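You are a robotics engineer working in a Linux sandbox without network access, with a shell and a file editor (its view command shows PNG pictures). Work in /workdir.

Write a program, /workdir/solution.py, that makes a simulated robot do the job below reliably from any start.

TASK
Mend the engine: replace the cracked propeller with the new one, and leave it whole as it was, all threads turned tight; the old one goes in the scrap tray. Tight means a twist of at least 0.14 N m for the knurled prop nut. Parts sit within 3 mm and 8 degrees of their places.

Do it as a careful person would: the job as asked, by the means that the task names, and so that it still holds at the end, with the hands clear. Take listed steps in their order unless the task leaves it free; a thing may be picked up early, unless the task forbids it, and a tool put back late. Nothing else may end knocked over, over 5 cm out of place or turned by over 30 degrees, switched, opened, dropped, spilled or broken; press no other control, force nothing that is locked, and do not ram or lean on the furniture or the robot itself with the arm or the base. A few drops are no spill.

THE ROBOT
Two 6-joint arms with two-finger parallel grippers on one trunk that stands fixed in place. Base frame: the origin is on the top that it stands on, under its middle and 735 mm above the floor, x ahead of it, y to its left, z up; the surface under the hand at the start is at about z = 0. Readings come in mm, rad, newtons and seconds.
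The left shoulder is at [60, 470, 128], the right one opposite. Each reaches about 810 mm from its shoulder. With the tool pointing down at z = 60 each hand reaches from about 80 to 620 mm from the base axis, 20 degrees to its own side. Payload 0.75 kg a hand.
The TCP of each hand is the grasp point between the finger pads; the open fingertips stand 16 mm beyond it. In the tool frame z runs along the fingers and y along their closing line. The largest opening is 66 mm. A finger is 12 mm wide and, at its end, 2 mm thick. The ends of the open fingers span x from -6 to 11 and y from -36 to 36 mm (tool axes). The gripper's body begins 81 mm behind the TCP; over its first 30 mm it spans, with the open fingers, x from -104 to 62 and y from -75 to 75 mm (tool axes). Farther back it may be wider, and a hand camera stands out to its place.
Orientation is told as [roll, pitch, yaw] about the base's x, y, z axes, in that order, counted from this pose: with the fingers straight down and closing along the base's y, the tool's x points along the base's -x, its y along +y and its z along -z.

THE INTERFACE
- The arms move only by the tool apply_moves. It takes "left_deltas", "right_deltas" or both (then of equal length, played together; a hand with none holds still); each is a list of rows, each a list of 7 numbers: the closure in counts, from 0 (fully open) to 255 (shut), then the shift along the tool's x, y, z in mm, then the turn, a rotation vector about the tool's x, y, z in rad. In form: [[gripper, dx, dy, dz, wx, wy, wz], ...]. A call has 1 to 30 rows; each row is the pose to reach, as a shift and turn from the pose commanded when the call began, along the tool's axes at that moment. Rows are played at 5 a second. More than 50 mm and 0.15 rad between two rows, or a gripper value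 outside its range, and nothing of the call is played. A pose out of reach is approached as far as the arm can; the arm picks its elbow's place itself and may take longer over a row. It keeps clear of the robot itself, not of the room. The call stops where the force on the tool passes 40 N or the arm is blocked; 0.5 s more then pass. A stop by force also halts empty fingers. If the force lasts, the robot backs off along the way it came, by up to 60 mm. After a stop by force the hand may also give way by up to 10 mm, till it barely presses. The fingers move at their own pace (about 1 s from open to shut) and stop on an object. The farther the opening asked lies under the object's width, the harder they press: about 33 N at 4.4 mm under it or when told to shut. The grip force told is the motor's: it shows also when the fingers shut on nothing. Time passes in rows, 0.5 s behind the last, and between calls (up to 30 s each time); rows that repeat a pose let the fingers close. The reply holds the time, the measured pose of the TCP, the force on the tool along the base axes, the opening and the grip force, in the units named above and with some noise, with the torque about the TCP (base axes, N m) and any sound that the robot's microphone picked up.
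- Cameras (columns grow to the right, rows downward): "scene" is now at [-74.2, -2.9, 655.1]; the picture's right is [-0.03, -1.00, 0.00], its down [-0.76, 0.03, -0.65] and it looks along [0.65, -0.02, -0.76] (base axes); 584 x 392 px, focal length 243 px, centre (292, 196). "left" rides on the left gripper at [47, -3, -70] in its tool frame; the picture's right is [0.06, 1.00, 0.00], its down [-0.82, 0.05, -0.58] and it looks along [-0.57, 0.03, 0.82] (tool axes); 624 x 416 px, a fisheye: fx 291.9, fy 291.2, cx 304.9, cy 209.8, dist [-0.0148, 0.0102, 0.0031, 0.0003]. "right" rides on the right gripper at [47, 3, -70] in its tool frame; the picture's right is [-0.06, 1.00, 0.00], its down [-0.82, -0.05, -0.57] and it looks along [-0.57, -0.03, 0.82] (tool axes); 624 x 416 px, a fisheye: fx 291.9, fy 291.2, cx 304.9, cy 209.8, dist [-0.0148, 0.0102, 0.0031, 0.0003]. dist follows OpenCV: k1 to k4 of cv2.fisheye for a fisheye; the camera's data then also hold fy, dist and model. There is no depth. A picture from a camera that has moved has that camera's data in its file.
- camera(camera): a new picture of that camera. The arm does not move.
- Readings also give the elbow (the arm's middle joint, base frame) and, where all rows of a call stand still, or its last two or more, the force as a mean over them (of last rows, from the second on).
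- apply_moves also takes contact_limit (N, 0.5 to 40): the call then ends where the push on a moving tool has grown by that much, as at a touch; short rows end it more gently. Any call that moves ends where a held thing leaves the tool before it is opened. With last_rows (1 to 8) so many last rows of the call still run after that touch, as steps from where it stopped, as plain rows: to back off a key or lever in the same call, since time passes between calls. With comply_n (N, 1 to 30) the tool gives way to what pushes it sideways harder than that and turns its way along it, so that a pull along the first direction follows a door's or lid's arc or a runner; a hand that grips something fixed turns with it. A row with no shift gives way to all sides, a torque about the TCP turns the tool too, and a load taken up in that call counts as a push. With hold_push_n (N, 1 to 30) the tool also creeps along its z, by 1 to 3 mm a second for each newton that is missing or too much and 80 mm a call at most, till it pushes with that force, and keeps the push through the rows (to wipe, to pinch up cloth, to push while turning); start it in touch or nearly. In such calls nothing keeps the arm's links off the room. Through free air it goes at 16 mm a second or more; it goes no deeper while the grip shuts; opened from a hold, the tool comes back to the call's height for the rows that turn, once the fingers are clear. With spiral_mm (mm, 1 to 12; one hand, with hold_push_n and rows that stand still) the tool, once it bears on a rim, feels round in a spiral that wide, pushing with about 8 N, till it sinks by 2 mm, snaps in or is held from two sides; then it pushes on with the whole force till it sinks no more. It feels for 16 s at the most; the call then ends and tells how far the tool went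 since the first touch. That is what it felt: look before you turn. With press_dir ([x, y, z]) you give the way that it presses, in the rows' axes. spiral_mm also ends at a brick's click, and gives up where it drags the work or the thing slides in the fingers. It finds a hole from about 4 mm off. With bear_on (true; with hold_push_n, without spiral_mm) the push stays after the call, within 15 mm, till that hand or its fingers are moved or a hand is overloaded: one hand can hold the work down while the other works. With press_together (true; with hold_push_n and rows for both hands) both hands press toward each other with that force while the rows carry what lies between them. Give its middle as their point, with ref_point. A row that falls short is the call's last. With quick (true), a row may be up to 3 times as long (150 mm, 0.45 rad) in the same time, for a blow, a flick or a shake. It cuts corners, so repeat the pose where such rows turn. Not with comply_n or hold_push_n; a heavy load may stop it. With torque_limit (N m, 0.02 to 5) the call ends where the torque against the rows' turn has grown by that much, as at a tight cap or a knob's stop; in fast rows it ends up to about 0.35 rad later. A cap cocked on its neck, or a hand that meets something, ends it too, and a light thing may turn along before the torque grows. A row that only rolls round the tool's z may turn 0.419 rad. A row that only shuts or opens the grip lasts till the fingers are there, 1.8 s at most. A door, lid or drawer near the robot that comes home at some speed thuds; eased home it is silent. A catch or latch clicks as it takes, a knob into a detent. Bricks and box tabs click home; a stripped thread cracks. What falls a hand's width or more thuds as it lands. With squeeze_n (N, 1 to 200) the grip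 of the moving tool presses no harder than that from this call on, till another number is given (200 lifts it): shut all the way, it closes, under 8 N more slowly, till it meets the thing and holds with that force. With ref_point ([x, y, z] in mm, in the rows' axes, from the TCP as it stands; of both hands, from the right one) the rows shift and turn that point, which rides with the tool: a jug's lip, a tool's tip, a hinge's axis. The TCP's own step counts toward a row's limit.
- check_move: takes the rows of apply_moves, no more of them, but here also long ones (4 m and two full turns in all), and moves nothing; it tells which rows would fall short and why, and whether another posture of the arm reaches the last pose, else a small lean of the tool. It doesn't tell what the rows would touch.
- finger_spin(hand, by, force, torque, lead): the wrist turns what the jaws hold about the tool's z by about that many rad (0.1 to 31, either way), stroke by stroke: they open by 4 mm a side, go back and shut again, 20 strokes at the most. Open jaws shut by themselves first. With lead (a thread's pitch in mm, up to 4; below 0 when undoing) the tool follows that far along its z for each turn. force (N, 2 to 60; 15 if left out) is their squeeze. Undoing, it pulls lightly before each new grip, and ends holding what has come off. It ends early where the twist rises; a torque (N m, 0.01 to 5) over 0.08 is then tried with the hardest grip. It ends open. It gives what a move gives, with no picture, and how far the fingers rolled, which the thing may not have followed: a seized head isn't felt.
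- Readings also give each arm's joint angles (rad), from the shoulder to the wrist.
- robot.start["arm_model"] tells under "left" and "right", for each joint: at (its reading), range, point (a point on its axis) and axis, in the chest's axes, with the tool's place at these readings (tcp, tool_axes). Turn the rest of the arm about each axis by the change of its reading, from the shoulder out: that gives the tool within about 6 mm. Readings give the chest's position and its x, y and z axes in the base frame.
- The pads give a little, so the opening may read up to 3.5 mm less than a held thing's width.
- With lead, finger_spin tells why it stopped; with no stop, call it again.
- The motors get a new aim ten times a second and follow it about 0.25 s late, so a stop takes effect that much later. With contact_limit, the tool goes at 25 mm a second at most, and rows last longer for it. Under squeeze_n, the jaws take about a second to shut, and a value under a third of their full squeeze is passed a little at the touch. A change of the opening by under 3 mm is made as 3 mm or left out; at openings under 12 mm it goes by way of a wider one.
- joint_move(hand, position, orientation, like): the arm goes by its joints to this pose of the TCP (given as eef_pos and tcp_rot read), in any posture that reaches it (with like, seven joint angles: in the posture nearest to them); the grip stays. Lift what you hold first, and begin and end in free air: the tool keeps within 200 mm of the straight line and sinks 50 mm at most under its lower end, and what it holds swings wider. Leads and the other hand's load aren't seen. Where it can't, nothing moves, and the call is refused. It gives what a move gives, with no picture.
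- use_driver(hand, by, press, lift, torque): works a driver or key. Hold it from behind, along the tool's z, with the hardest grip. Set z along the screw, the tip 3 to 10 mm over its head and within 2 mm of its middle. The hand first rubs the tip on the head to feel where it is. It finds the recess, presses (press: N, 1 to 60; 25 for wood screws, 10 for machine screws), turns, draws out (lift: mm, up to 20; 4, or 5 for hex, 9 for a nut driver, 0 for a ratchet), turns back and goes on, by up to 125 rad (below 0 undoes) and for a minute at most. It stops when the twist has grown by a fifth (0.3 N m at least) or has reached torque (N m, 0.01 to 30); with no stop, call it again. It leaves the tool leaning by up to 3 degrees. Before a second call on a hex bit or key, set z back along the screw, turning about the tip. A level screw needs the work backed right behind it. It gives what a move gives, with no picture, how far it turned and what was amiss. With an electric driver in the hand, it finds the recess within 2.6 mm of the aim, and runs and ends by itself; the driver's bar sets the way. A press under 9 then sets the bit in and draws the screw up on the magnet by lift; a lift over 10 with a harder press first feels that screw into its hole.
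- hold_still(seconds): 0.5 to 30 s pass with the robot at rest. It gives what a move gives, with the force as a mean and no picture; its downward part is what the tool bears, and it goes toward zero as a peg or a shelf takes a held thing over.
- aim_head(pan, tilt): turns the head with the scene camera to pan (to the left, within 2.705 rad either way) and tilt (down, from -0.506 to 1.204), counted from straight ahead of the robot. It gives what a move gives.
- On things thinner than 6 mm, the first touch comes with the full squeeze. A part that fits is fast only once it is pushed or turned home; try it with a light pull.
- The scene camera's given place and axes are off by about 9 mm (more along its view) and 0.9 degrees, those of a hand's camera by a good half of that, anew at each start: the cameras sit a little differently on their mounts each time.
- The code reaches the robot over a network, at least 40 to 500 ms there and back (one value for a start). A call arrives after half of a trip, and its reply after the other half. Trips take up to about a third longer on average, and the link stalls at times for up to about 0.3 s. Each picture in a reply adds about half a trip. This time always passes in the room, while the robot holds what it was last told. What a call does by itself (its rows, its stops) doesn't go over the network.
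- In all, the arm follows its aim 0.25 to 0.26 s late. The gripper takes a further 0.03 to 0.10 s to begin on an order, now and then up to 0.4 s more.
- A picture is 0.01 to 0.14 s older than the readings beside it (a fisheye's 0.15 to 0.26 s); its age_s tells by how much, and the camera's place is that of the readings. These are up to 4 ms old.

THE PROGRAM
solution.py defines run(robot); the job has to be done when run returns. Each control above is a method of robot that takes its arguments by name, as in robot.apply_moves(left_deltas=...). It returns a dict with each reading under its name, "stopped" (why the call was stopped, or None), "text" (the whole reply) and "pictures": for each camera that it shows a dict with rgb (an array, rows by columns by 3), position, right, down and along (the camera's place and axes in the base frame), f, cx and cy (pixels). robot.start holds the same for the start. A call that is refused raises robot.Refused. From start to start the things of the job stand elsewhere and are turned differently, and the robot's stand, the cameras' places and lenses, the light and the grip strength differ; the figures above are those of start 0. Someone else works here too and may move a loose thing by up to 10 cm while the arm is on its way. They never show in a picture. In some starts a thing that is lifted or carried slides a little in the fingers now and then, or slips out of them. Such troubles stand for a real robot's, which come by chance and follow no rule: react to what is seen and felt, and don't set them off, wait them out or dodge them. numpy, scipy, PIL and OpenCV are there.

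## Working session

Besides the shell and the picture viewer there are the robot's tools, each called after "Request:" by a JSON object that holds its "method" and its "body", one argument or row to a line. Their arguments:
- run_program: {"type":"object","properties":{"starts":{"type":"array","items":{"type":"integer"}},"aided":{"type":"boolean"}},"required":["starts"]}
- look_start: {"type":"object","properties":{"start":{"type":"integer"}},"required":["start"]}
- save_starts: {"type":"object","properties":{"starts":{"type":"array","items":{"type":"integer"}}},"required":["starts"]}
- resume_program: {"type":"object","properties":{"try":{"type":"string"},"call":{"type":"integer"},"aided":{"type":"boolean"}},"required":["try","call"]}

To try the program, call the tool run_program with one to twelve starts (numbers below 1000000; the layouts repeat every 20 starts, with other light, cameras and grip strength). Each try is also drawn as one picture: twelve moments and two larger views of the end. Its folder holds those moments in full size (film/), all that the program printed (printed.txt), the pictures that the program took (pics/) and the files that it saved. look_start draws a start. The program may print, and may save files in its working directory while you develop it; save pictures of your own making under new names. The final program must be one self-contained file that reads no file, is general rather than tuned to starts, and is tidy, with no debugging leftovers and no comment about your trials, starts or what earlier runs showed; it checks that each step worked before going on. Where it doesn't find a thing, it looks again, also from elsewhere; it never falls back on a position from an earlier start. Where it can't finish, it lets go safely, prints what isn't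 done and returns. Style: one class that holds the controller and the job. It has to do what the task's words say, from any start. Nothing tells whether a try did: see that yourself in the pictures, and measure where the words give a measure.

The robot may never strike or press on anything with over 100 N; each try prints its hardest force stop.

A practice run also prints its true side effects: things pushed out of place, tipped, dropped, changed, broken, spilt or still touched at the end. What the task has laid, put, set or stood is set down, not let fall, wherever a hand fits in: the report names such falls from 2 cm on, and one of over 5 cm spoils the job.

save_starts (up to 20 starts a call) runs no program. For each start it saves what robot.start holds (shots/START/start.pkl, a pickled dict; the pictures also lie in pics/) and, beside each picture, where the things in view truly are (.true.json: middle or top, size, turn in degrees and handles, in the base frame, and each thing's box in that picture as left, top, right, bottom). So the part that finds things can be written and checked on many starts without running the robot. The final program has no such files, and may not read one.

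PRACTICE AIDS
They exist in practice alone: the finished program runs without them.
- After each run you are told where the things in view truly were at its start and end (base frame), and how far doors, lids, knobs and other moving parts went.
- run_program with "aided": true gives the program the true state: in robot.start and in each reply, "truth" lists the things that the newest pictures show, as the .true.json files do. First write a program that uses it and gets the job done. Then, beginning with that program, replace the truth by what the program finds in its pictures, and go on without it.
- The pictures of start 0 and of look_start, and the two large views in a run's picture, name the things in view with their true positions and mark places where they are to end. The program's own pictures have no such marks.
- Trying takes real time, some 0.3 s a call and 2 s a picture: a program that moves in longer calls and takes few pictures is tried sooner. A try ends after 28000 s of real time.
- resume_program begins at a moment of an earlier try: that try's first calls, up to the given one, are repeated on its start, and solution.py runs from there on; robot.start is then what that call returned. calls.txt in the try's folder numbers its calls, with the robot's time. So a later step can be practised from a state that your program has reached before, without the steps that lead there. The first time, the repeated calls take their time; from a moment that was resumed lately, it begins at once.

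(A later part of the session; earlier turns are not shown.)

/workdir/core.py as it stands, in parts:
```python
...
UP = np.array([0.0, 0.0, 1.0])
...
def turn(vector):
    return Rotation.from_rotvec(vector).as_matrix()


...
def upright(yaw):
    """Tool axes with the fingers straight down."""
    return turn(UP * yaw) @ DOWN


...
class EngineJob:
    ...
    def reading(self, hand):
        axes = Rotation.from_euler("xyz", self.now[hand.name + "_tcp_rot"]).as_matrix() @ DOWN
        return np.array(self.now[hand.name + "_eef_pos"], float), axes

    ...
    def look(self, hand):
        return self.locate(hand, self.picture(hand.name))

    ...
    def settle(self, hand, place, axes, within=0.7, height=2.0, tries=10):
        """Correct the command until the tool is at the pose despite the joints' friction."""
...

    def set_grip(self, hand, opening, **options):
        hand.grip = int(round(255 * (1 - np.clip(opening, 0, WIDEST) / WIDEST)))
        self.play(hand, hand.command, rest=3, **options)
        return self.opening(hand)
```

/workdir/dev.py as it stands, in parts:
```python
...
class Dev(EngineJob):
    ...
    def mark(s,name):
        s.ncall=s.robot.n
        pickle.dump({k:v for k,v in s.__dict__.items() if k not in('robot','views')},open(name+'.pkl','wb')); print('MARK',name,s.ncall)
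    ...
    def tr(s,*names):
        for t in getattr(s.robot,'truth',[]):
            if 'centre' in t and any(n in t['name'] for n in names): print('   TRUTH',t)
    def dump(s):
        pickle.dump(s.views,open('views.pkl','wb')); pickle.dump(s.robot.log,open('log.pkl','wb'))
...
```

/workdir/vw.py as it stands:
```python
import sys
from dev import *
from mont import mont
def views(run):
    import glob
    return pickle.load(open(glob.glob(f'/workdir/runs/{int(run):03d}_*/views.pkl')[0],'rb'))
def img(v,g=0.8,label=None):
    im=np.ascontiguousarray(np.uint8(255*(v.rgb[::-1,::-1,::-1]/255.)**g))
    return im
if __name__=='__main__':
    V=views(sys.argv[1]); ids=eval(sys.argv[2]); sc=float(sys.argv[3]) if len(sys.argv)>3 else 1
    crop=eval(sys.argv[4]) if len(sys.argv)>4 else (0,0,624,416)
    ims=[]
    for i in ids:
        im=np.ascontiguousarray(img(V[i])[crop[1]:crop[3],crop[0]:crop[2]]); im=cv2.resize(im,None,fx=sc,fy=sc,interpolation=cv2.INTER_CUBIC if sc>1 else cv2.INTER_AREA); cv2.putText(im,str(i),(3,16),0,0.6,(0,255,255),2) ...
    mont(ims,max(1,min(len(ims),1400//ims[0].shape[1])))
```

```bash
cd /workdir; cut -c1-330 runs/007_start0/printed.txt | head -64 | grep -v -e "^left" -e "^chest" -e "^head"; python3 vw.py 7 "[0,1,2,3]"
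```

```text
  #75 apply r [327.7, -2.4, 175.5] [-0.047, 0.01, 1.588] F[-4.5, -7.4, -2.2] Tz-0.01 op35.9 g0.1   
  #76 apply r [327.9, -2.3, 168.0] [-0.044, 0.016, 1.588] F[3.9, 7.1, 3.8] Tz-0.02 op35.9 g0.0   
  #77 apply r [328.5, -2.9, 166.7] [-0.044, 0.016, 1.588] F[4.5, 8.9, 3.7] Tz-0.02 op35.9 g0.0   
  #78 apply r [329.3, -4.2, 164.4] [-0.04, 0.021, 1.588] F[5.2, 11.4, 3.5] Tz-0.04 op35.9 g0.1   
  #79 apply r [328.6, -5.0, 167.3] [-0.038, 0.024, 1.588] F[-2.6, -4.2, -3.9] Tz-0.06 op35.9 g0.1   
  #80 apply r [329.1, -4.5, 169.0] [-0.042, 0.021, 1.588] F[-3.6, -6.0, -4.0] Tz-0.02 op35.9 g0.0   
 view0 #81 right sup 56 surprise [-0.23 -0.11  0.22] [ 0.05  0.09 -0.  ] tool [-40.2   -0.6  169.85] [-0.3   0.89 90.26]
  #82 apply r [330.6, -2.3, 144.7] [-0.04, 0.022, 1.59] F[5.6, 10.6, 3.6] Tz-0.01 op35.9 g0.1   
  #83 apply r [329.8, -3.2, 141.3] [-0.037, 0.028, 1.59] F[8.5, 14.4, 4.4] Tz0.01 op35.9 g0.1   
  #84 apply r [329.3, -3.3, 142.6] [-0.044, 0.023, 1.59] F[7.6, 15.7, 2.5] Tz-0.01 op35.9 g0.0   
  #85 apply r [328.8, -3.8, 142.9] [-0.042, 0.024, 1.592] F[2.8, 4.6, -2.7] Tz0.07 op35.9 g0.1   
  #86 apply r [328.6, -4.3, 146.6] [-0.042, 0.024, 1.59] F[0.7, 0.4, -2.6] Tz-0.02 op35.9 g0.2   
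  #87 apply r [328.8, -3.6, 149.2] [-0.044, 0.021, 1.59] F[-1.2, -1.4, -4.1] Tz0.0 op35.9 g0.2   
  #88 apply r [329.1, -3.3, 147.6] [-0.045, 0.019, 1.59] F[7.9, 13.7, 3.6] Tz0.0 op35.9 g0.0   
 view1 #89 right sup 57 surprise [ 0.1  -0.06 -0.24] [-0.07 -0.03  0.06] tool [-40.18   0.52 148.17] [-0.39  0.71 90.22]
MARK c 89
  #90 finge r [327.3, -5.8, 110.1] [0.052, -0.002, -2.157] F[3.1, 5.2, 1.6] Tz-0.01 op65.8 g0.0 {'hand': 'right', 'by': -6.3, 'force': 30, 'torque': 1.0, 'lead': -1.25}  ['fingers rolled: -2.147', 'strokes: 5']
clock: 179.2
right_eef_pos: [327.3, -5.8, 110.1]
right_tcp_rot: [0.052, -0.002, -2.157]
right_force: [3.1, 5.2, 1.6]
right_mean force: [1.9, 3.49, 1.01]
right_ft_torque: [-0.18, 0.04, -0.01]
right_opening: 65.8
right_grip_force: 0.0
right_joint angles: [1.068, 0.689, 0.0, 0.922, -0.052, 1.536, -3.058]
right_elbow: [174.1, -263.0, 322.1]
fingers rolled: -2.147
strokes: 5
 view2 #91 right sup 37 surprise [ 0.55  0.34 -0.43] [-0.13 -0.08 -0.05] tool [-41.56  -1.68 110.24] [  -1.24   -1.5  -124.84]
   TRUTH {'name': 'engine stand', 'centre': [325.0, -13.0, 77.0], 'size': [150.0, 114.0, 130.0], 'yaw': -89.0, 'tilt': 0, 'foot_top_z': [12.0, 142.0]}
   TRUTH {'name': 'prop washer', 'centre': [327.0, -12.0, 124.0], 'size': [29.0, 29.0, 5.0], 'yaw': -102.0, 'tilt': 0, 'foot_top_z': [121.0, 126.0]}
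   TRUTH {'name': 'knurled prop nut', 'centre': [327.0, -13.0, 133.0], 'size': [24.0, 24.0, 13.0], 'yaw': 7.0, 'tilt': 0, 'foot_top_z': [127.0, 140.0]}
   TRUTH {'name': 'cracked propeller', 'centre': [327.0, -13.0, 115.0], 'size': [228.0, 25.0, 12.0], 'yaw': -89.0, 'tilt': 0, 'foot_top_z': [109.0, 121.0]}
  #92 finge r [325.8, -5.7, 135.6] [0.059, -0.021, -2.161] F[-3.0, -5.4, -3.5] Tz0.02 op65.8 g0.1 {'hand': 'right', 'by': -12.6, 'force': 30, 'torque': 1.0, 'lead': -1.25} the force on the tool changed by as much as was asked; the commanded pose is now the measured one ['stopped: the force on the tool changed by as much as was a
 view3 #93 right sup 50 surprise [0.03 0.5  0.33] [-0.07 -0.07 -0.  ] tool [-43.    -1.05 136.09] [  -2.18   -2.68 -124.74]
   TRUTH {'name': 'engine stand', 'centre': [324.0, -13.0, 77.0], 'size': [150.0, 114.0, 130.0], 'yaw': -121.0, 'tilt': 0, 'foot_top_z': [12.0, 142.0]}
   TRUTH {'name': 'prop washer', 'centre': [326.0, -14.0, 124.0], 'size': [29.0, 29.0, 5.0], 'yaw': -147.0, 'tilt': 0, 'foot_top_z': [121.0, 126.0]}
   TRUTH {'name': 'knurled prop nut', 'centre': [326.0, -15.0, 133.0], 'size': [24.0, 24.0, 13.0], 'yaw': -25.0, 'tilt': 0, 'foot_top_z': [127.0, 140.0]}
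   TRUTH {'name': 'cracked propeller', 'centre': [326.0, -14.0, 115.0], 'size': [228.0, 25.0, 12.0], 'yaw': -134.0, 'tilt': 0, 'foot_top_z': [109.0, 121.0]}
  #94 finge r [325.3, -6.4, 139.2] [0.082, -0.023, -2.152] F[0.9, 1.1, 0.5] Tz-0.01 op25.7 g33.2 {'hand': 'right', 'by': -12.6, 'force': 30, 'torque': 1.0, 'lead': -1.25} the arm has no room for the strokes ['fingers rolled: -0.052', 'strokes: 3', 'stopped: the arm has no room for the strokes']
 view4 #95 right sup 50 surprise [ 0.04 -0.01  0.08] [ 0.07  0.06 -0.03] tool [-43.46  -1.82 139.58] [  -1.55   -4.08 -124.19]
   TRUTH {'name': 'engine stand', 'centre': [324.0, -13.0, 77.0], 'size': [150.0, 114.0, 130.0], 'yaw': -121.0, 'tilt': 0, 'foot_top_z': [12.0, 142.0]}
   TRUTH {'name': 'prop washer', 'centre': [325.0, -14.0, 124.0], 'size': [29.0, 29.0, 5.0], 'yaw': -145.0, 'tilt': 0, 'foot_top_z': [121.0, 126.0]}
   TRUTH {'name': 'knurled prop nut', 'centre': [326.0, -15.0, 133.0], 'size': [24.0, 24.0, 13.0], 'yaw': -25.0, 'tilt': 0, 'foot_top_z': [127.0, 140.0]}
   TRUTH {'name': 'cracked propeller', 'centre': [326.0, -14.0, 115.0], 'size': [228.0, 25.0, 12.0], 'yaw': -134.0, 'tilt': 0, 'foot_top_z': [109.0, 121.0]}
```

View /tmp/m.png

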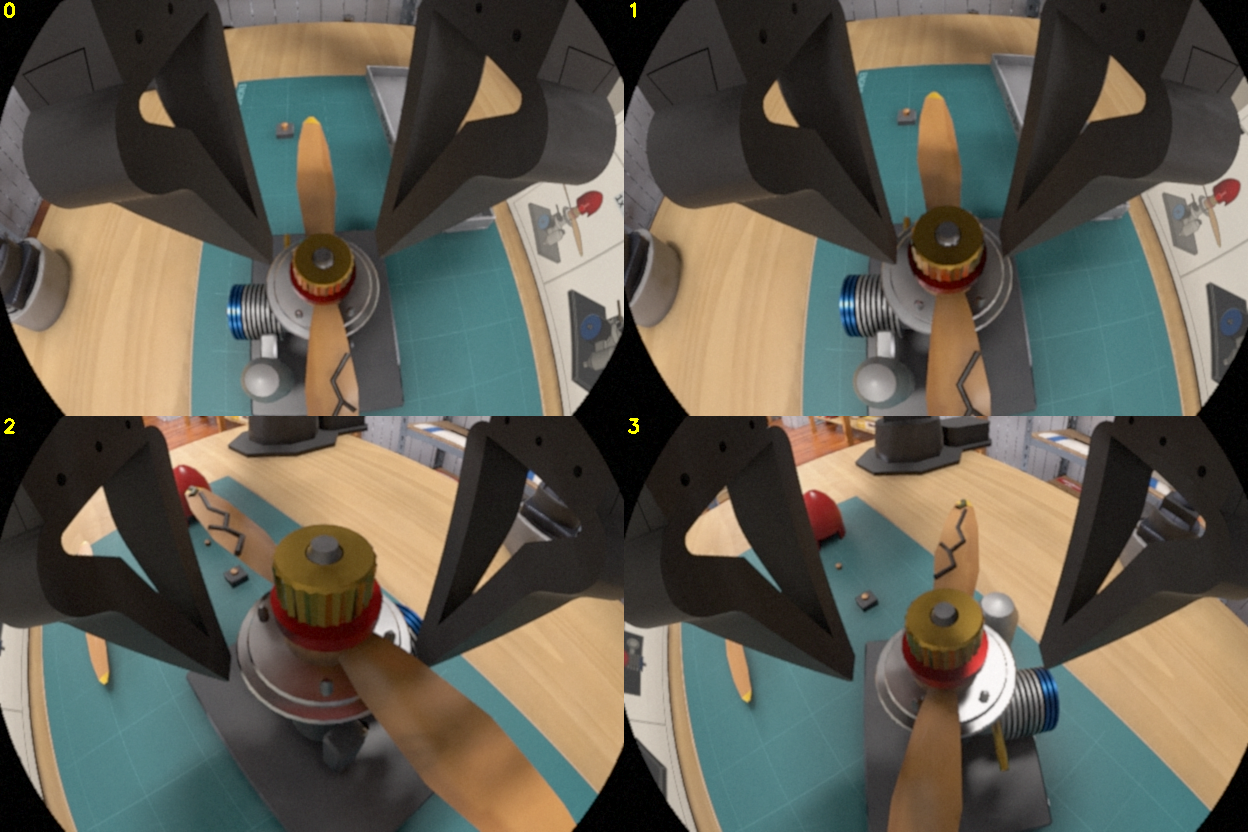

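```bash
cd /workdir
python3 - <<'E'
s=open('core.py').read()
a=s.index('    def set_grip')
s=s[:a]+'''    def roll(self, hand, angle, pace=0.4, **options):
        """Roll the hand about its own axis, clockwise as seen from behind."""
        count = int(np.ceil(abs(angle) / pace))
        rows = [[hand.grip, 0, 0, 0, 0, 0, float(angle * (i + 1) / count)] for i in range(count)]
        self.now = self.robot.apply_moves(**{hand.name + "_deltas": rows}, **options)
        stopped = self.now["stopped"]
        hand.command = self.reading(hand) if stopped else (hand.command[0], hand.command[1] @ turn(UP * angle))
        return stopped

'''+s[a:]
open('core.py','w').write(s)
E
cat > solution.py <<'E'
import sys; sys.path.insert(0,'/workdir')
from dev import *
def run(robot):
    j=Dev(robot,'007_start0/c'); L,R=j.hands['left'],j.hands['right']
    try:
        j.roll(R,np.pi)
        for i in range(5):
            j.settle(R,[-40,0,147+i*1.0],upright(-np.pi/2),within=1,height=3,tries=4)
            j.set_grip(R,0); 
            j.roll(R,-np.pi); j.look(R);  j.tr('nut'); j.roll(R,-np.pi/2)
            j.set_grip(R,34)
            j.roll(R,np.pi/2); j.look(R); j.tr('nut','washer','cracked','stand'); j.mark('d%d'%i); j.roll(R,np.pi)
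    finally: j.dump()
E
```

```text
(no output)
```

Request:
{"method": "resume_program", "body": {
  "try": "007_start0",
  "call": 89,
  "aided": true
}}

```text
start 0: the program ran to its end; ended at 168 s after 41 calls; force stops 0; side effects: none; picture: runs/008_start0/film.png
truly, at the start (base frame, mm): engine stand middle [327.0, -10.0, 77.0], turned -89.0 degrees; new propeller middle [442.0, -229.0, 26.0], turned -89.0 degrees; spinner cone middle [329.0, -10.0, 140.0], turned -89.0 degrees; cracked propeller middle [329.0, -10.0, 115.0], turned -89.0 degrees; scrap tray top [457.0, 196.0, 16.0], turned -89.0 degrees; scrap tray middle [457.0, 196.0, 23.0], turned -89.0 degrees; teal project board middle [369.0, -10.0, 14.0], turned -89.0 degrees; engine leaflet middle [646.0, -109.0, 133.0], turned -90.0 degrees
truly, at the end (base frame, mm): engine stand middle [327.0, -11.0, 77.0], turned -89.0 degrees; new propeller middle [442.0, -229.0, 26.0], turned -89.0 degrees; prop washer middle [329.0, -11.0, 124.0], turned -89.0 degrees; knurled prop nut middle [329.0, -11.0, 137.0], turned 156.0 degrees; spinner cone middle [303.0, -287.0, 46.0], turned -90.0 degrees; cracked propeller middle [329.0, -11.0, 115.0], turned -89.0 degrees; scrap tray top [457.0, 196.0, 16.0], turned -89.0 degrees; teal project board middle [369.0, -10.0, 14.0], turned -89.0 degrees; scrap tray middle [457.0, 196.0, 23.0], turned -89.0 degrees; engine leaflet middle [646.0, -109.0, 133.0], turned -90.0 degrees
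 -3.3] Tz0.02 op34.3 g0.1   
 view7 #121 right sup 56 surprise [-0.07  0.08 -0.1 ] [-0.03 -0.01  0.03] tool [-40.2   -0.62 152.82] [-0.22 -0.04 90.37]
   TRUTH {'name': 'engine stand', 'centre': [328.0, -10.0, 77.0], 'size': [150.0, 114.0, 130.0], 'yaw': -88.0, 'tilt': 0, 'foot_top_z': [12.0, 142.0]}
   TRUTH {'name': 'prop washer', 'centre': [330.0, -10.0, 124.0], 'size': [29.0, 29.0, 5.0], 'yaw': -88.0, 'tilt': 0, 'foot_top_z': [121.0, 126.0]}
   TRUTH {'name': 'knurled prop nut', 'centre': [330.0, -10.0, 136.0], 'size': [24.0, 24.0, 13.0], 'yaw': -114.0, 'tilt': 0, 'foot_top_z': [130.0, 143.0]}
   TRUTH {'name': 'cracked propeller', 'centre': [330.0, -10.0, 115.0], 'size': [228.0, 25.0, 12.0], 'yaw': -88.0, 'tilt': 0, 'foot_top_z': [109.0, 121.0]}
MARK d3 121
  #122 apply r [328.7, -4.3, 149.0] [0.049, -0.011, -1.546] F[6.6, 11.4, 2.0] Tz0.0 op34.3 g0.1   
  #123 apply r [329.8, -5.5, 149.4] [0.051, -0.012, -1.553] F[0.5, 1.1, -0.9] Tz-0.02 op21.3 g33.1   
  #124 apply r [329.3, -3.5, 150.1] [-0.052, 0.003, 1.576] F[-2.1, -5.3, -3.5] Tz0.03 op21.3 g33.2   
 view8 #125 right sup 44 surprise [ 0.02 -0.01  0.08] [ 0.05  0.   -0.01] tool [-39.96   0.36 150.71] [ 0.   -0.34 89.29]
   TRUTH {'name': 'knurled prop nut', 'centre': [329.0, -11.0, 137.0], 'size': [24.0, 24.0, 13.0], 'yaw': 66.0, 'tilt': 0, 'foot_top_z': [131.0, 144.0]}
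  #126 apply r [327.9, -4.9, 150.7] [0.014, 0.049, -3.136] F[-1.8, -4.0, -0.7] Tz-0.05 op21.3 g32.2   
  #127 apply r [328.0, -4.7, 151.0] [0.012, 0.049, -3.133] F[-1.2, -3.3, -2.0] Tz-0.02 op34.3 g0.0   
  #128 apply r [328.4, -3.9, 151.1] [-0.051, 0.009, 1.595] F[2.2, 6.3, 0.9] Tz0.01 op34.3 g0.1   
 view9 #129 right sup 54 surprise [-0.   -0.01  0.03] [-0.   -0.    0.04] tool [-40.87  -0.05 151.73] [-0.19 -0.07 90.45]
   TRUTH {'name': 'engine stand', 'centre': [327.0, -11.0, 77.0], 'size': [150.0, 114.0, 130.0], 'yaw': -89.0, 'tilt': 0, 'foot_top_z': [12.0, 142.0]}
   TRUTH {'name': 'prop washer', 'centre': [329.0, -11.0, 124.0], 'size': [29.0, 29.0, 5.0], 'yaw': -89.0, 'tilt': 0, 'foot_top_z': [121.0, 126.0]}
   TRUTH {'name': 'knurled prop nut', 'centre': [329.0, -11.0, 137.0], 'size': [24.0, 24.0, 13.0], 'yaw': 156.0, 'tilt': 0, 'foot_top_z': [131.0, 144.0]}
   TRUTH {'name': 'cracked propeller', 'centre': [329.0, -11.0, 115.0], 'size': [228.0, 25.0, 12.0], 'yaw': -89.0, 'tilt': 0, 'foot_top_z': [109.0, 121.0]}
MARK d4 129
  #130 apply r [328.0, -4.5, 152.6] [0.049, -0.012, -1.545] F[-0.4, -2.6, -1.0] Tz-0.01 op34.3 g0.1
```

```bash
cd /workdir; ls; cat core.py
```

```text
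__pycache__
core.py
dctl.py
dev.py
dev_list.py
dpose.py
dv.py
mont.py
pics
runs
shots
solution.py
start0
t1.py
t10.py
t11.py
t2.py
t3.py
t4.py
t5.py
t6.py
t7.py
t8.py
t9.py
vw.py
"""Replace the cracked propeller of a model engine with a two-armed robot.

All work is planned in the frame of the teal board (origin under its middle, mm).
The outline and grid of its mat give the true pose of a hand camera in every
picture, and the finger outlines give the place of that camera on the hand.
"""
from types import SimpleNamespace as Record

import cv2
import numpy as np
from scipy.spatial.transform import Rotation

HANDS = ("left", "right")
JOINTS = [0, 1, 3, 4, 5, 6]
DOWN = np.diag([-1.0, 1.0, -1.0])
UP = np.array([0.0, 0.0, 1.0])
WIDEST = 66.0
TIP = 16.0

MAT_Z = 12.0
MAT_HALF = np.array([147.0, 347.0])
MAT_GRID = (np.arange(-120, 131, 50) * 294 / 300, np.arange(-325, 326, 50) * 694 / 700)
EDGE_BLEED_PX = 0.35

# Three outline edges of a finger, two points each: tool x, distance behind the pad, tool z.
FINGER_EDGES = np.array([[[-2.96, 0.15, 12.0], [-19.69, 4.91, -33.0]],
                         [[1.5, -0.05, 16.0], [7.0, -0.05, 16.0]],
                         [[8.19, 2.30, 15.0], [13.31, 12.75, -10.0]]])


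class Failed(Exception):
    pass


# ---------------------------------------------------------------- geometry

def turn(vector):
    return Rotation.from_rotvec(vector).as_matrix()


def turn_vector(matrix):
    return Rotation.from_matrix(matrix).as_rotvec()


def unit(v):
    return v / np.linalg.norm(v, axis=-1, keepdims=True)


def skew(v):
    return np.cross(np.eye(3), v)


def upright(yaw):
    """Tool axes with the fingers straight down."""
    return turn(UP * yaw) @ DOWN


def nearest_rotation(matrix):
    u, _, vt = np.linalg.svd(matrix)
    return u @ vt


def nudged(pose, twist):
    return pose[0] + twist[:3], turn(twist[3:6]) @ pose[1]


def twist_between(a, b):
    return np.r_[b[0] - a[0], turn_vector(b[1] @ a[1].T)]


def compose(a, b):
    return a[0] + a[1] @ b[0], a[1] @ b[1]


def inverse(a):
    return -a[1].T @ a[0], a[1].T


def robust_fit(residuals, x, prior_cov, scale, rounds=5):
    """Gauss-Newton with Cauchy weights and a zero-mean prior; gives x, its covariance, residuals."""
    x = np.array(x, float)
    steps = np.sqrt(np.diag(prior_cov)) * 1e-3
    prior = np.linalg.inv(prior_cov)
    for _ in range(rounds):
        r = residuals(x)
        jac = np.stack([(residuals(x + s) - r) / s.max() for s in np.diag(steps)], 1)
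        weight = 1 / (scale ** 2 + r ** 2)
        cov = np.linalg.inv(jac.T @ (jac * weight[:, None]) + prior)
        x -= cov @ (jac.T @ (weight * r) + prior @ x)
    return x, cov, residuals(x)


def arm_geometry(model, chest):
    return Record(at=np.array(model["at"])[JOINTS], points=np.array(model["point"])[JOINTS] + chest,
                  axes=unit(np.array(model["axis"])[JOINTS]), range=np.array(model["range"])[JOINTS],
                  tool=(np.array(model["tcp"]) + chest, nearest_rotation(np.array(model["tool_axes"]).T)))


def forward(arm, q):
    """Tool pose, Jacobian and joint places at the joint angles q."""
    link, axes, points = (np.zeros(3), np.eye(3)), [], []
    for axis, point, angle in zip(arm.axes, arm.points, q - arm.at):
        axes.append(link[1] @ axis)
        points.append(link[1] @ point + link[0])
        rot = turn(axis * angle)
        link = compose(link, (point - rot @ point, rot))
    tool = compose(link, arm.tool)
    axes, points = np.array(axes), np.array(points)
    return tool, np.vstack([np.cross(axes, tool[0] - points).T, axes.T]), points


def joints_for(arm, pose, q):
    q = np.array(q, float)
    scale = np.array([1, 1, 1, 200, 200, 200.0])
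    for _ in range(40):
        tool, jac, _ = forward(arm, q)
        jac = jac * scale[:, None]
        step = np.linalg.solve(jac.T @ jac + 25 * np.eye(6), jac.T @ (twist_between(tool, pose) * scale))
        q += step * min(1, 0.25 / (np.abs(step).max() + 1e-12))
        q[2] = max(q[2], arm.range[2, 0])
        if np.abs(step).max() < 1e-4:
            break
    return q


# ---------------------------------------------------------------- cameras

def view_of(picture):
    axes = nearest_rotation(np.array([picture["right"], picture["down"], picture["along"]]).T)
    return Record(rgb=np.ascontiguousarray(picture["rgb"]), pose=(np.array(picture["position"], float), axes),
                  focal=np.array([picture["f"], picture.get("fy", picture["f"])]),
                  centre=np.array([picture["cx"], picture["cy"]]), dist=picture.get("dist"))


def placed(view, pose):
    return Record(**{**vars(view), "pose": pose})


def lens_gain(view, angle):
    a2 = angle * angle
    k = view.dist
    return 1 + a2 * (k[0] + a2 * (k[1] + a2 * (k[2] + a2 * k[3])))


def project(view, points):
    q = (np.asarray(points, float) - view.pose[0]) @ view.pose[1]
    if view.dist is None:
        return view.centre + view.focal * q[..., :2] / q[..., 2:]
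    r = np.hypot(q[..., 0], q[..., 1]) + 1e-9
    angle = np.arctan2(r, q[..., 2])
    return view.centre + view.focal * q[..., :2] * (angle * lens_gain(view, angle) / r)[..., None]


def camera_rays(view, pixels):
    m = (np.asarray(pixels, float) - view.centre) / view.focal
    if view.dist is None:
        return unit(np.concatenate([m, np.ones_like(m[..., :1])], -1))
    bent = np.linalg.norm(m, axis=-1, keepdims=True) + 1e-9
    angle = bent
    for _ in range(5):
        angle = bent / lens_gain(view, angle)
    return np.concatenate([m * np.sin(angle) / bent, np.cos(angle)], -1)


def on_level(view, pixels, z):
    rays = camera_rays(view, pixels) @ view.pose[1].T
    return view.pose[0] + rays * ((z - view.pose[0][2]) / np.minimum(rays[..., 2], -1e-3))[..., None]


def sample(image, pixels):
    flat = pixels.reshape(len(pixels), -1, 2).astype(np.float32)
    values = cv2.remap(image, flat[..., 0], flat[..., 1], cv2.INTER_LINEAR)
    return values.reshape(pixels.shape[:-1] + image.shape[2:])


def colours(view):
    """Masks of the colours that matter, judged by ratios so that brightness does not count."""
    if not hasattr(view, "masks"):
        r, g, b = np.moveaxis(cv2.GaussianBlur(view.rgb, (0, 0), 1.0).astype(np.float32) + 4, 2, 0)
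        view.masks = Record(teal=(g > 1.12 * r) & (g > 0.72 * b) & (b > 0.6 * g) & (g > 22),
                            wood=(r > 1.08 * g) & (r < 1.9 * g) & (g > 1.05 * b) & (r > 60),
                            red=(r > 2.2 * g) & (r > 2.0 * b) & (r > 45))
    return view.masks


def morph(mask, operation, size):
    return cv2.morphologyEx(mask.astype(np.uint8), operation, np.ones((size, size), np.uint8)) > 0


def step_place(slope, offsets, peak):
    """Sub-sample place of a step from the top half of the slope's peak."""
    near = np.abs(np.arange(len(slope)) - peak) <= 6
    weight = np.clip(slope - 0.5 * slope[peak], 0, None) * near
    return weight @ offsets / weight.sum()


# ---------------------------------------------------------------- the mat as a calibration target

def line_errors(view, pose, rays, lines):
    """Pixel distances of rays from mat lines, each given as (axis, coordinate)."""
    world = rays @ pose[1].T
    axis = lines[:, 0].astype(int)
    across, drop = lines[:, 1] - pose[0][axis], pose[0][2] - MAT_Z
    return view.focal[0] * (world[np.arange(len(axis)), axis] * drop + world[:, 2] * across) / np.hypot(across, drop)


def outline_fit(view, pose_of, cov):
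    """Pull the camera onto the mat's outline from some centimetres off."""
    masks = colours(view)
    teal = morph(masks.teal, cv2.MORPH_OPEN, 5)
    rim = teal & ~morph(teal, cv2.MORPH_ERODE, 3) & morph(masks.wood, cv2.MORPH_DILATE, 7)
    pixels = np.argwhere(rim)[::2, ::-1].astype(float)
    rays = camera_rays(view, pixels)
    sides = np.array([(axis, sign * MAT_HALF[axis]) for axis in (0, 1) for sign in (1, -1)])
    x = np.zeros(len(cov))
    for gate, scale in ((55, 24), (45, 14), (30, 8), (18, 4), (8, 2), (5, 1.5)):
        pose = pose_of(x)
        points = on_level(placed(view, pose), pixels, MAT_Z)
        gaps = np.abs(points[:, [0, 0, 1, 1]] - sides[:, 1])
        stretch = np.maximum(1, ((points - pose[0]) ** 2).sum(1) / (350 * pose[0][2]))
        near = (gaps.min(1) < gate * stretch) & (np.abs(points[:, :2]) < MAT_HALF + 2 * gate).all(1)
        lines = sides[gaps.argmin(1)][near]
        x, _, _ = robust_fit(lambda x: line_errors(view, pose_of(x), rays[near], lines), x, cov / 4, scale, 3)
    return x


def mat_strips(view, image, pieces, half_width, half_length):
    across = np.linspace(-half_width, half_width, 41)
    along = np.linspace(-half_length, half_length, 25)
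    a, b = np.broadcast_arrays(pieces[:, 1, None, None] + across[:, None], pieces[:, 2, None, None] + along)
    first = pieces[:, 0, None, None] == 0
    points = np.stack([np.where(first, a, b), np.where(first, b, a), np.full_like(a, MAT_Z)], -1)
    return sample(image, project(view, points)), across, along


def mat_marks(view, reach):
    """Measure the grid lines and the outline near where they are expected; gives rays and lines."""
    masks = colours(view)
    if not hasattr(view, "mat_layers"):
        rgb = view.rgb.astype(np.float32)
        grey = np.log(rgb @ np.float32([0.35, 0.45, 0.2]) + 8)
        ridge = cv2.GaussianBlur(grey, (0, 0), 0.9) - cv2.GaussianBlur(grey, (0, 0), 2.5)
        view.mat_layers = np.dstack([ridge, morph(masks.teal, cv2.MORPH_ERODE, 7), rgb[..., 0],
                                     masks.wood * 1.0 - masks.teal]).astype(np.float32)
    found = []
    pieces = np.array([(axis, at, mid) for axis in (0, 1) for at in MAT_GRID[axis]
                       for mid in (MAT_GRID[1 - axis][1:] + MAT_GRID[1 - axis][:-1]) / 2])
    strips, across, along = mat_strips(view, view.mat_layers, pieces, reach, 22)
    for (axis, at, mid), strip in zip(pieces, strips):
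        clear = strip[..., 1].min(0) > 0.99
        if clear.sum() < 10:
            continue
        profile = strip[:, clear, 0].mean(1)
        k = profile.argmax()
        if 2 <= k < len(across) - 2 and profile[k] > 0.003:
            shift = (profile[k - 2] - profile[k + 2]) / (profile[k - 2] - 2 * profile[k] + profile[k + 2] - 1e-9)
            found.append((axis, at, mid + along[clear].mean(), across[k] + shift * (across[1] - across[0])))
    pieces = np.array([(axis, sign * MAT_HALF[axis], mid) for axis in (0, 1) for sign in (1, -1)
                       for mid in np.arange(22 - MAT_HALF[1 - axis], MAT_HALF[1 - axis] - 20, 25)])
    strips, across, _ = mat_strips(view, view.mat_layers, pieces, reach + 3, 12)
    for (axis, at, mid), strip in zip(pieces, strips):
        profile = strip.mean(1)[::int(np.sign(at))]
        slope = np.gradient(profile[:, 2])
        k = slope.argmax()
        if profile[:3, 3].mean() < -0.95 and profile[-3:, 3].mean() > 0.9 and 3 <= k < len(across) - 3:
            drop = view.pose[0][2] - MAT_Z
            side, far = at - view.pose[0][int(axis)], mid - view.pose[0][1 - int(axis)]
            mm_per_px = np.sqrt(side ** 2 + far ** 2 + drop ** 2) * np.hypot(side, drop) / drop / view.focal[0]
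            found.append((axis, at, mid, np.sign(at) * (step_place(slope, across, k) + EDGE_BLEED_PX * mm_per_px)))
    axis, at, mid, off = np.array(found).reshape(-1, 4).T
    points = np.c_[np.where(axis == 0, at + off, mid), np.where(axis == 0, mid, at + off), np.full_like(at, MAT_Z)]
    return unit((points - view.pose[0]) @ view.pose[1]), np.c_[axis, at]


def mat_fit(view, pose_of, cov, x):
    """Refine the camera on grid and outline; gives x, its covariance and how well it is supported."""
    for reach in (8, 5, 3.5):
        rays, lines = mat_marks(placed(view, pose_of(x)), reach)
        x, fitted, errors = robust_fit(lambda x: line_errors(view, pose_of(x), rays, lines), x, cov, reach / 10)
    good = np.abs(errors) < 0.4
    distinct = [len(np.unique(lines[good & (lines[:, 0] == axis), 1])) for axis in (0, 1)]
    support = good.sum() if min(distinct) >= 2 and good.sum() > 0.6 * len(good) else 0
    return x, fitted, support


# ---------------------------------------------------------------- the fingers as a calibration target

def finger_lines(opening):
    for side in (1, -1):
        for number, edge in enumerate(FINGER_EDGES):
            a, b = (edge + [0, opening / 2, 0]) * [1, side, 1]
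            yield a, b, np.array([1.0, 0, 0] if number == 2 else [0, -side, 0]), 5 if number == 1 else 14


def finger_marks(view, opening, reach):
    """Rays to the finger outlines near where they are expected, with the ends of each one's edge."""
    image = cv2.GaussianBlur(view.rgb.astype(np.float32), (0, 0), 0.7)
    offsets = np.arange(-reach - 3, reach + 3.01, 0.5)
    found = []
    for a, b, outward, count in finger_lines(opening):
        points = np.linspace(a, b, count)
        pixels = project(view, points)
        along = unit(project(view, points + (b - a) * 0.01) - pixels)
        normal = along[:, ::-1] * [1, -1]
        normal *= np.sign(((project(view, points + outward) - pixels) * normal).sum())
        grid = (pixels[:, None, None] + offsets[:, None, None] * normal[:, None, None]
                + np.arange(-2, 3)[:, None] * along[:, None, None])
        for pixel, way, profile in zip(pixels, normal, sample(image, grid).mean(2).max(2)):
            slope = np.gradient(profile)
            k = 6 + (slope / (profile + 10))[6:-6].argmax()
            if slope[k] > 2.5 and profile[k - 6] < 85:
                k += slope[k - 2:k + 3].argmax() - 2
                found.append(np.r_[camera_rays(view, pixel + way * step_place(slope, offsets, k)), a, b])
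    return np.array(found).reshape(-1, 9)


def mount_fit(views, nominal):
    """The camera's true pose in the tool frame from (view, opening) pairs, and its support."""
    cov = np.diag(np.r_[[4.5] * 3, [0.007] * 3] ** 2)

    def errors(x, marks):
        place, axes = nudged(nominal, x)
        normals = unit(np.cross(marks[:, 3:6] - place, marks[:, 6:] - place))
        return views[0][0].focal[0] * ((marks[:, :3] @ axes.T) * normals).sum(1)

    best = (nominal, 0)
    for shift in [np.zeros(3), *(8 * np.eye(3)), *(-8 * np.eye(3))]:
        x = np.r_[shift, np.zeros(3)]
        for reach in (28, 14, 7, 4, 3):
            marks = np.vstack([finger_marks(placed(view, nudged(nominal, x)), opening, reach)
                               for view, opening in views])
            x, _, left_over = robust_fit(lambda x: errors(x, marks), x, cov, reach / 8)
        support = (np.abs(left_over) < 0.4).sum() / (66 * len(views))
        if support > best[1]:
            best = (nudged(nominal, x), support)
        if support > 0.7:
            break
    return best


class EngineJob:
    """Controller for both arms, and the repair itself."""

    def __init__(self, robot):
        self.robot = robot
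        self.now = robot.start
        self.board = (np.zeros(3), np.eye(3))
        chest = np.array(robot.start["chest position"])
        self.hands = {}
        for name in HANDS:
            hand = self.hands[name] = Record(name=name, grip=0, holding=None, finger_views=[])
            hand.arm = arm_geometry(robot.start["arm_model"][name], chest)
            hand.command = self.reading(hand)
            hand.nominal = hand.mount = compose(inverse(hand.command), view_of(robot.start["pictures"][name]).pose)
            hand.error = np.zeros(25)
            hand.error_cov = np.diag(np.r_[[0.02] * 6, [0.01] * 4, [5.0] * 3, [0.02] * 3,
                                           12, 12, 0.02, [0.5] * 3, [0.002] * 3] ** 2)
            hand.last_seen = hand.command

    # ------------------------------------------------------------ where the hands truly are

    def reading(self, hand):
        axes = Rotation.from_euler("xyz", self.now[hand.name + "_tcp_rot"]).as_matrix() @ DOWN
        return np.array(self.now[hand.name + "_eef_pos"], float), axes

    def joints(self, hand):
        return np.array(self.now[hand.name + "_joint angles"])[JOINTS]

    def opening(self, hand):
        return self.now[hand.name + "_opening"]

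    def error_terms(self, hand, pose):
        """How joint offsets, sag, wrist offsets, the board's place and a local rest shift the tool."""
        _, jac, points = forward(hand.arm, joints_for(hand.arm, pose, self.joints(hand)))
        sag = [jac[:, joint] * np.cross(jac[3:, joint], load - points[joint])[2] / 300
               for joint, load in ((1, points[2]), (1, points[4]), (2, points[4]), (4, pose[0]))]
        wrist = np.kron(np.eye(2), turn(UP * np.arctan2(*(points[4] - points[0])[1::-1])))
        board = np.eye(6)[:, [0, 1, 5]]
        board[:3, 2] = np.cross(UP, pose[0] - self.board[0])
        terms = np.hstack([jac, np.array(sag).T, wrist, board, np.eye(6)])
        return np.kron(np.eye(2), self.board[1].T) @ terms

    def true_pose(self, hand, pose=None):
        """The tool's pose in the board frame for a pose as read (the present one by default)."""
        pose = self.reading(hand) if pose is None else pose
        return nudged(compose(inverse(self.board), pose), self.error_terms(hand, pose) @ hand.error)

    def as_read(self, hand, target):
        pose = compose(self.board, target)
        for _ in range(2):
            pose = compose(self.board, nudged(target, -self.error_terms(hand, pose) @ hand.error))
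        return pose

    def find_board(self, view):
        """Place the board frame from a scene picture; false if the mat does not show."""
        teal = morph(morph(colours(view).teal, cv2.MORPH_OPEN, 3), cv2.MORPH_CLOSE, 9)
        count, labels, stats, _ = cv2.connectedComponentsWithStats(teal.astype(np.uint8))
        if count < 2 or stats[1:, cv2.CC_STAT_AREA].max() < 1500:
            return False
        pixels = np.argwhere(labels == 1 + stats[1:, cv2.CC_STAT_AREA].argmax())[:, ::-1]
        corners = cv2.boxPoints(cv2.minAreaRect(on_level(view, pixels, MAT_Z)[:, :2].astype(np.float32)))
        short, long = sorted((corners[1] - corners[0], corners[2] - corners[1]), key=np.linalg.norm)
        if np.abs(np.linalg.norm([short, long], axis=1) / (2 * MAT_HALF) - 1).max() > 0.12:
            return False
        self.board = np.r_[corners.mean(0), 0.0], turn(UP * np.arctan(-long[0] / long[1]))
        return True

    def calibrate_mount(self, hand, view):
        hand.finger_views.append((view, self.opening(hand)))
        hand.mount, support = mount_fit(hand.finger_views, hand.nominal)
        return support > 0.5

    def locate(self, hand, view):
        """Give the view its true pose and learn the arm's errors from it; view.sure tells if that held."""
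        reading = self.reading(hand)
        moved = twist_between(hand.last_seen, reading)
        way = np.linalg.norm(moved[:3]) + 60 * np.linalg.norm(moved[3:])
        hand.error_cov[-6:, -6:] += np.diag(np.r_[[0.3] * 3, [0.0012] * 3] ** 2) * (1 + way / 40)
        hand.last_seen = reading
        terms = self.error_terms(hand, reading)
        expected = self.true_pose(hand)
        cov = terms @ hand.error_cov @ terms.T

        def pose_of(x):
            return compose(nudged(expected, x), hand.mount)

        x, fitted, support = mat_fit(view, pose_of, cov, np.zeros(6))
        if support < 40 or np.trace(cov[3:, 3:]) > 0.02 ** 2:
            wide = cov + np.diag(np.r_[[4.0] * 3, [0.02] * 3] ** 2)
            other = mat_fit(view, pose_of, cov, outline_fit(view, pose_of, wide))
            if other[2] > support:
                x, fitted, support = other
        view.support, view.surprise = support, x
        view.sure = support >= 12
        if view.sure:
            gain = hand.error_cov @ terms.T @ np.linalg.inv(cov)
            hand.error += gain @ x
            hand.error_cov -= gain @ (cov - fitted) @ gain.T
        view.tool = self.true_pose(hand)
        view.pose = compose(view.tool, hand.mount)
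        return view

    def picture(self, camera):
        return view_of(self.robot.camera(camera=camera)["pictures"][camera])

    def look(self, hand):
        return self.locate(hand, self.picture(hand.name))

    # ------------------------------------------------------------ moving

    def play(self, hand, goal, step=30.0, rest=1, **options):
        """Move the command along a straight line to a pose as read; gives why it stopped, or None."""
        while True:
            shift = hand.command[1].T @ (goal[0] - hand.command[0])
            spin = turn_vector(hand.command[1].T @ goal[1])
            count = int(max(1, np.ceil(np.linalg.norm(shift) / step), np.ceil(np.linalg.norm(spin) / 0.13)))
            parts = [i / count for i in range(1, min(count, 30 - rest) + 1)]
            parts += parts[-1:] * rest
            rows = [[hand.grip, *map(float, shift * part), *map(float, spin * part)] for part in parts]
            self.now = self.robot.apply_moves(**{hand.name + "_deltas": rows}, **options)
            if self.now["stopped"]:
                hand.command = self.reading(hand)
                return self.now["stopped"]
            hand.command = compose(hand.command, (shift * parts[-1], turn(spin * parts[-1])))
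            if parts[-1] == 1:
                return None

    def move(self, hand, place, axes, step=30.0, rest=1, **options):
        return self.play(hand, self.as_read(hand, (np.array(place, float), axes)), step, rest, **options)

    def settle(self, hand, place, axes, within=0.7, height=2.0, tries=10):
        """Correct the command until the tool is at the pose despite the joints' friction."""
        goal = self.as_read(hand, (np.array(place, float), axes))
        for _ in range(tries):
            miss = twist_between(self.reading(hand), goal)
            off = np.array([np.hypot(*miss[:2]) > within, abs(miss[2]) > height, np.linalg.norm(miss[3:]) > 0.02])
            if not off.any():
                return True
            self.play(hand, nudged(hand.command, miss * np.repeat(off * [0.6, 0.7, 0.6], [2, 1, 3])))
        return False

    def call(self, hand, control, **arguments):
        self.now = getattr(self.robot, control)(hand=hand.name, **arguments)
        hand.command = self.reading(hand)
        return self.now["text"]

    def roll(self, hand, angle, pace=0.4, **options):
        """Roll the hand about its own axis, clockwise as seen from behind."""
        count = int(np.ceil(abs(angle) / pace))
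        rows = [[hand.grip, 0, 0, 0, 0, 0, float(angle * (i + 1) / count)] for i in range(count)]
        self.now = self.robot.apply_moves(**{hand.name + "_deltas": rows}, **options)
        stopped = self.now["stopped"]
        hand.command = self.reading(hand) if stopped else (hand.command[0], hand.command[1] @ turn(UP * angle))
        return stopped

    def set_grip(self, hand, opening, **options):
        hand.grip = int(round(255 * (1 - np.clip(opening, 0, WIDEST) / WIDEST)))
        self.play(hand, hand.command, rest=3, **options)
        return self.opening(hand)
```

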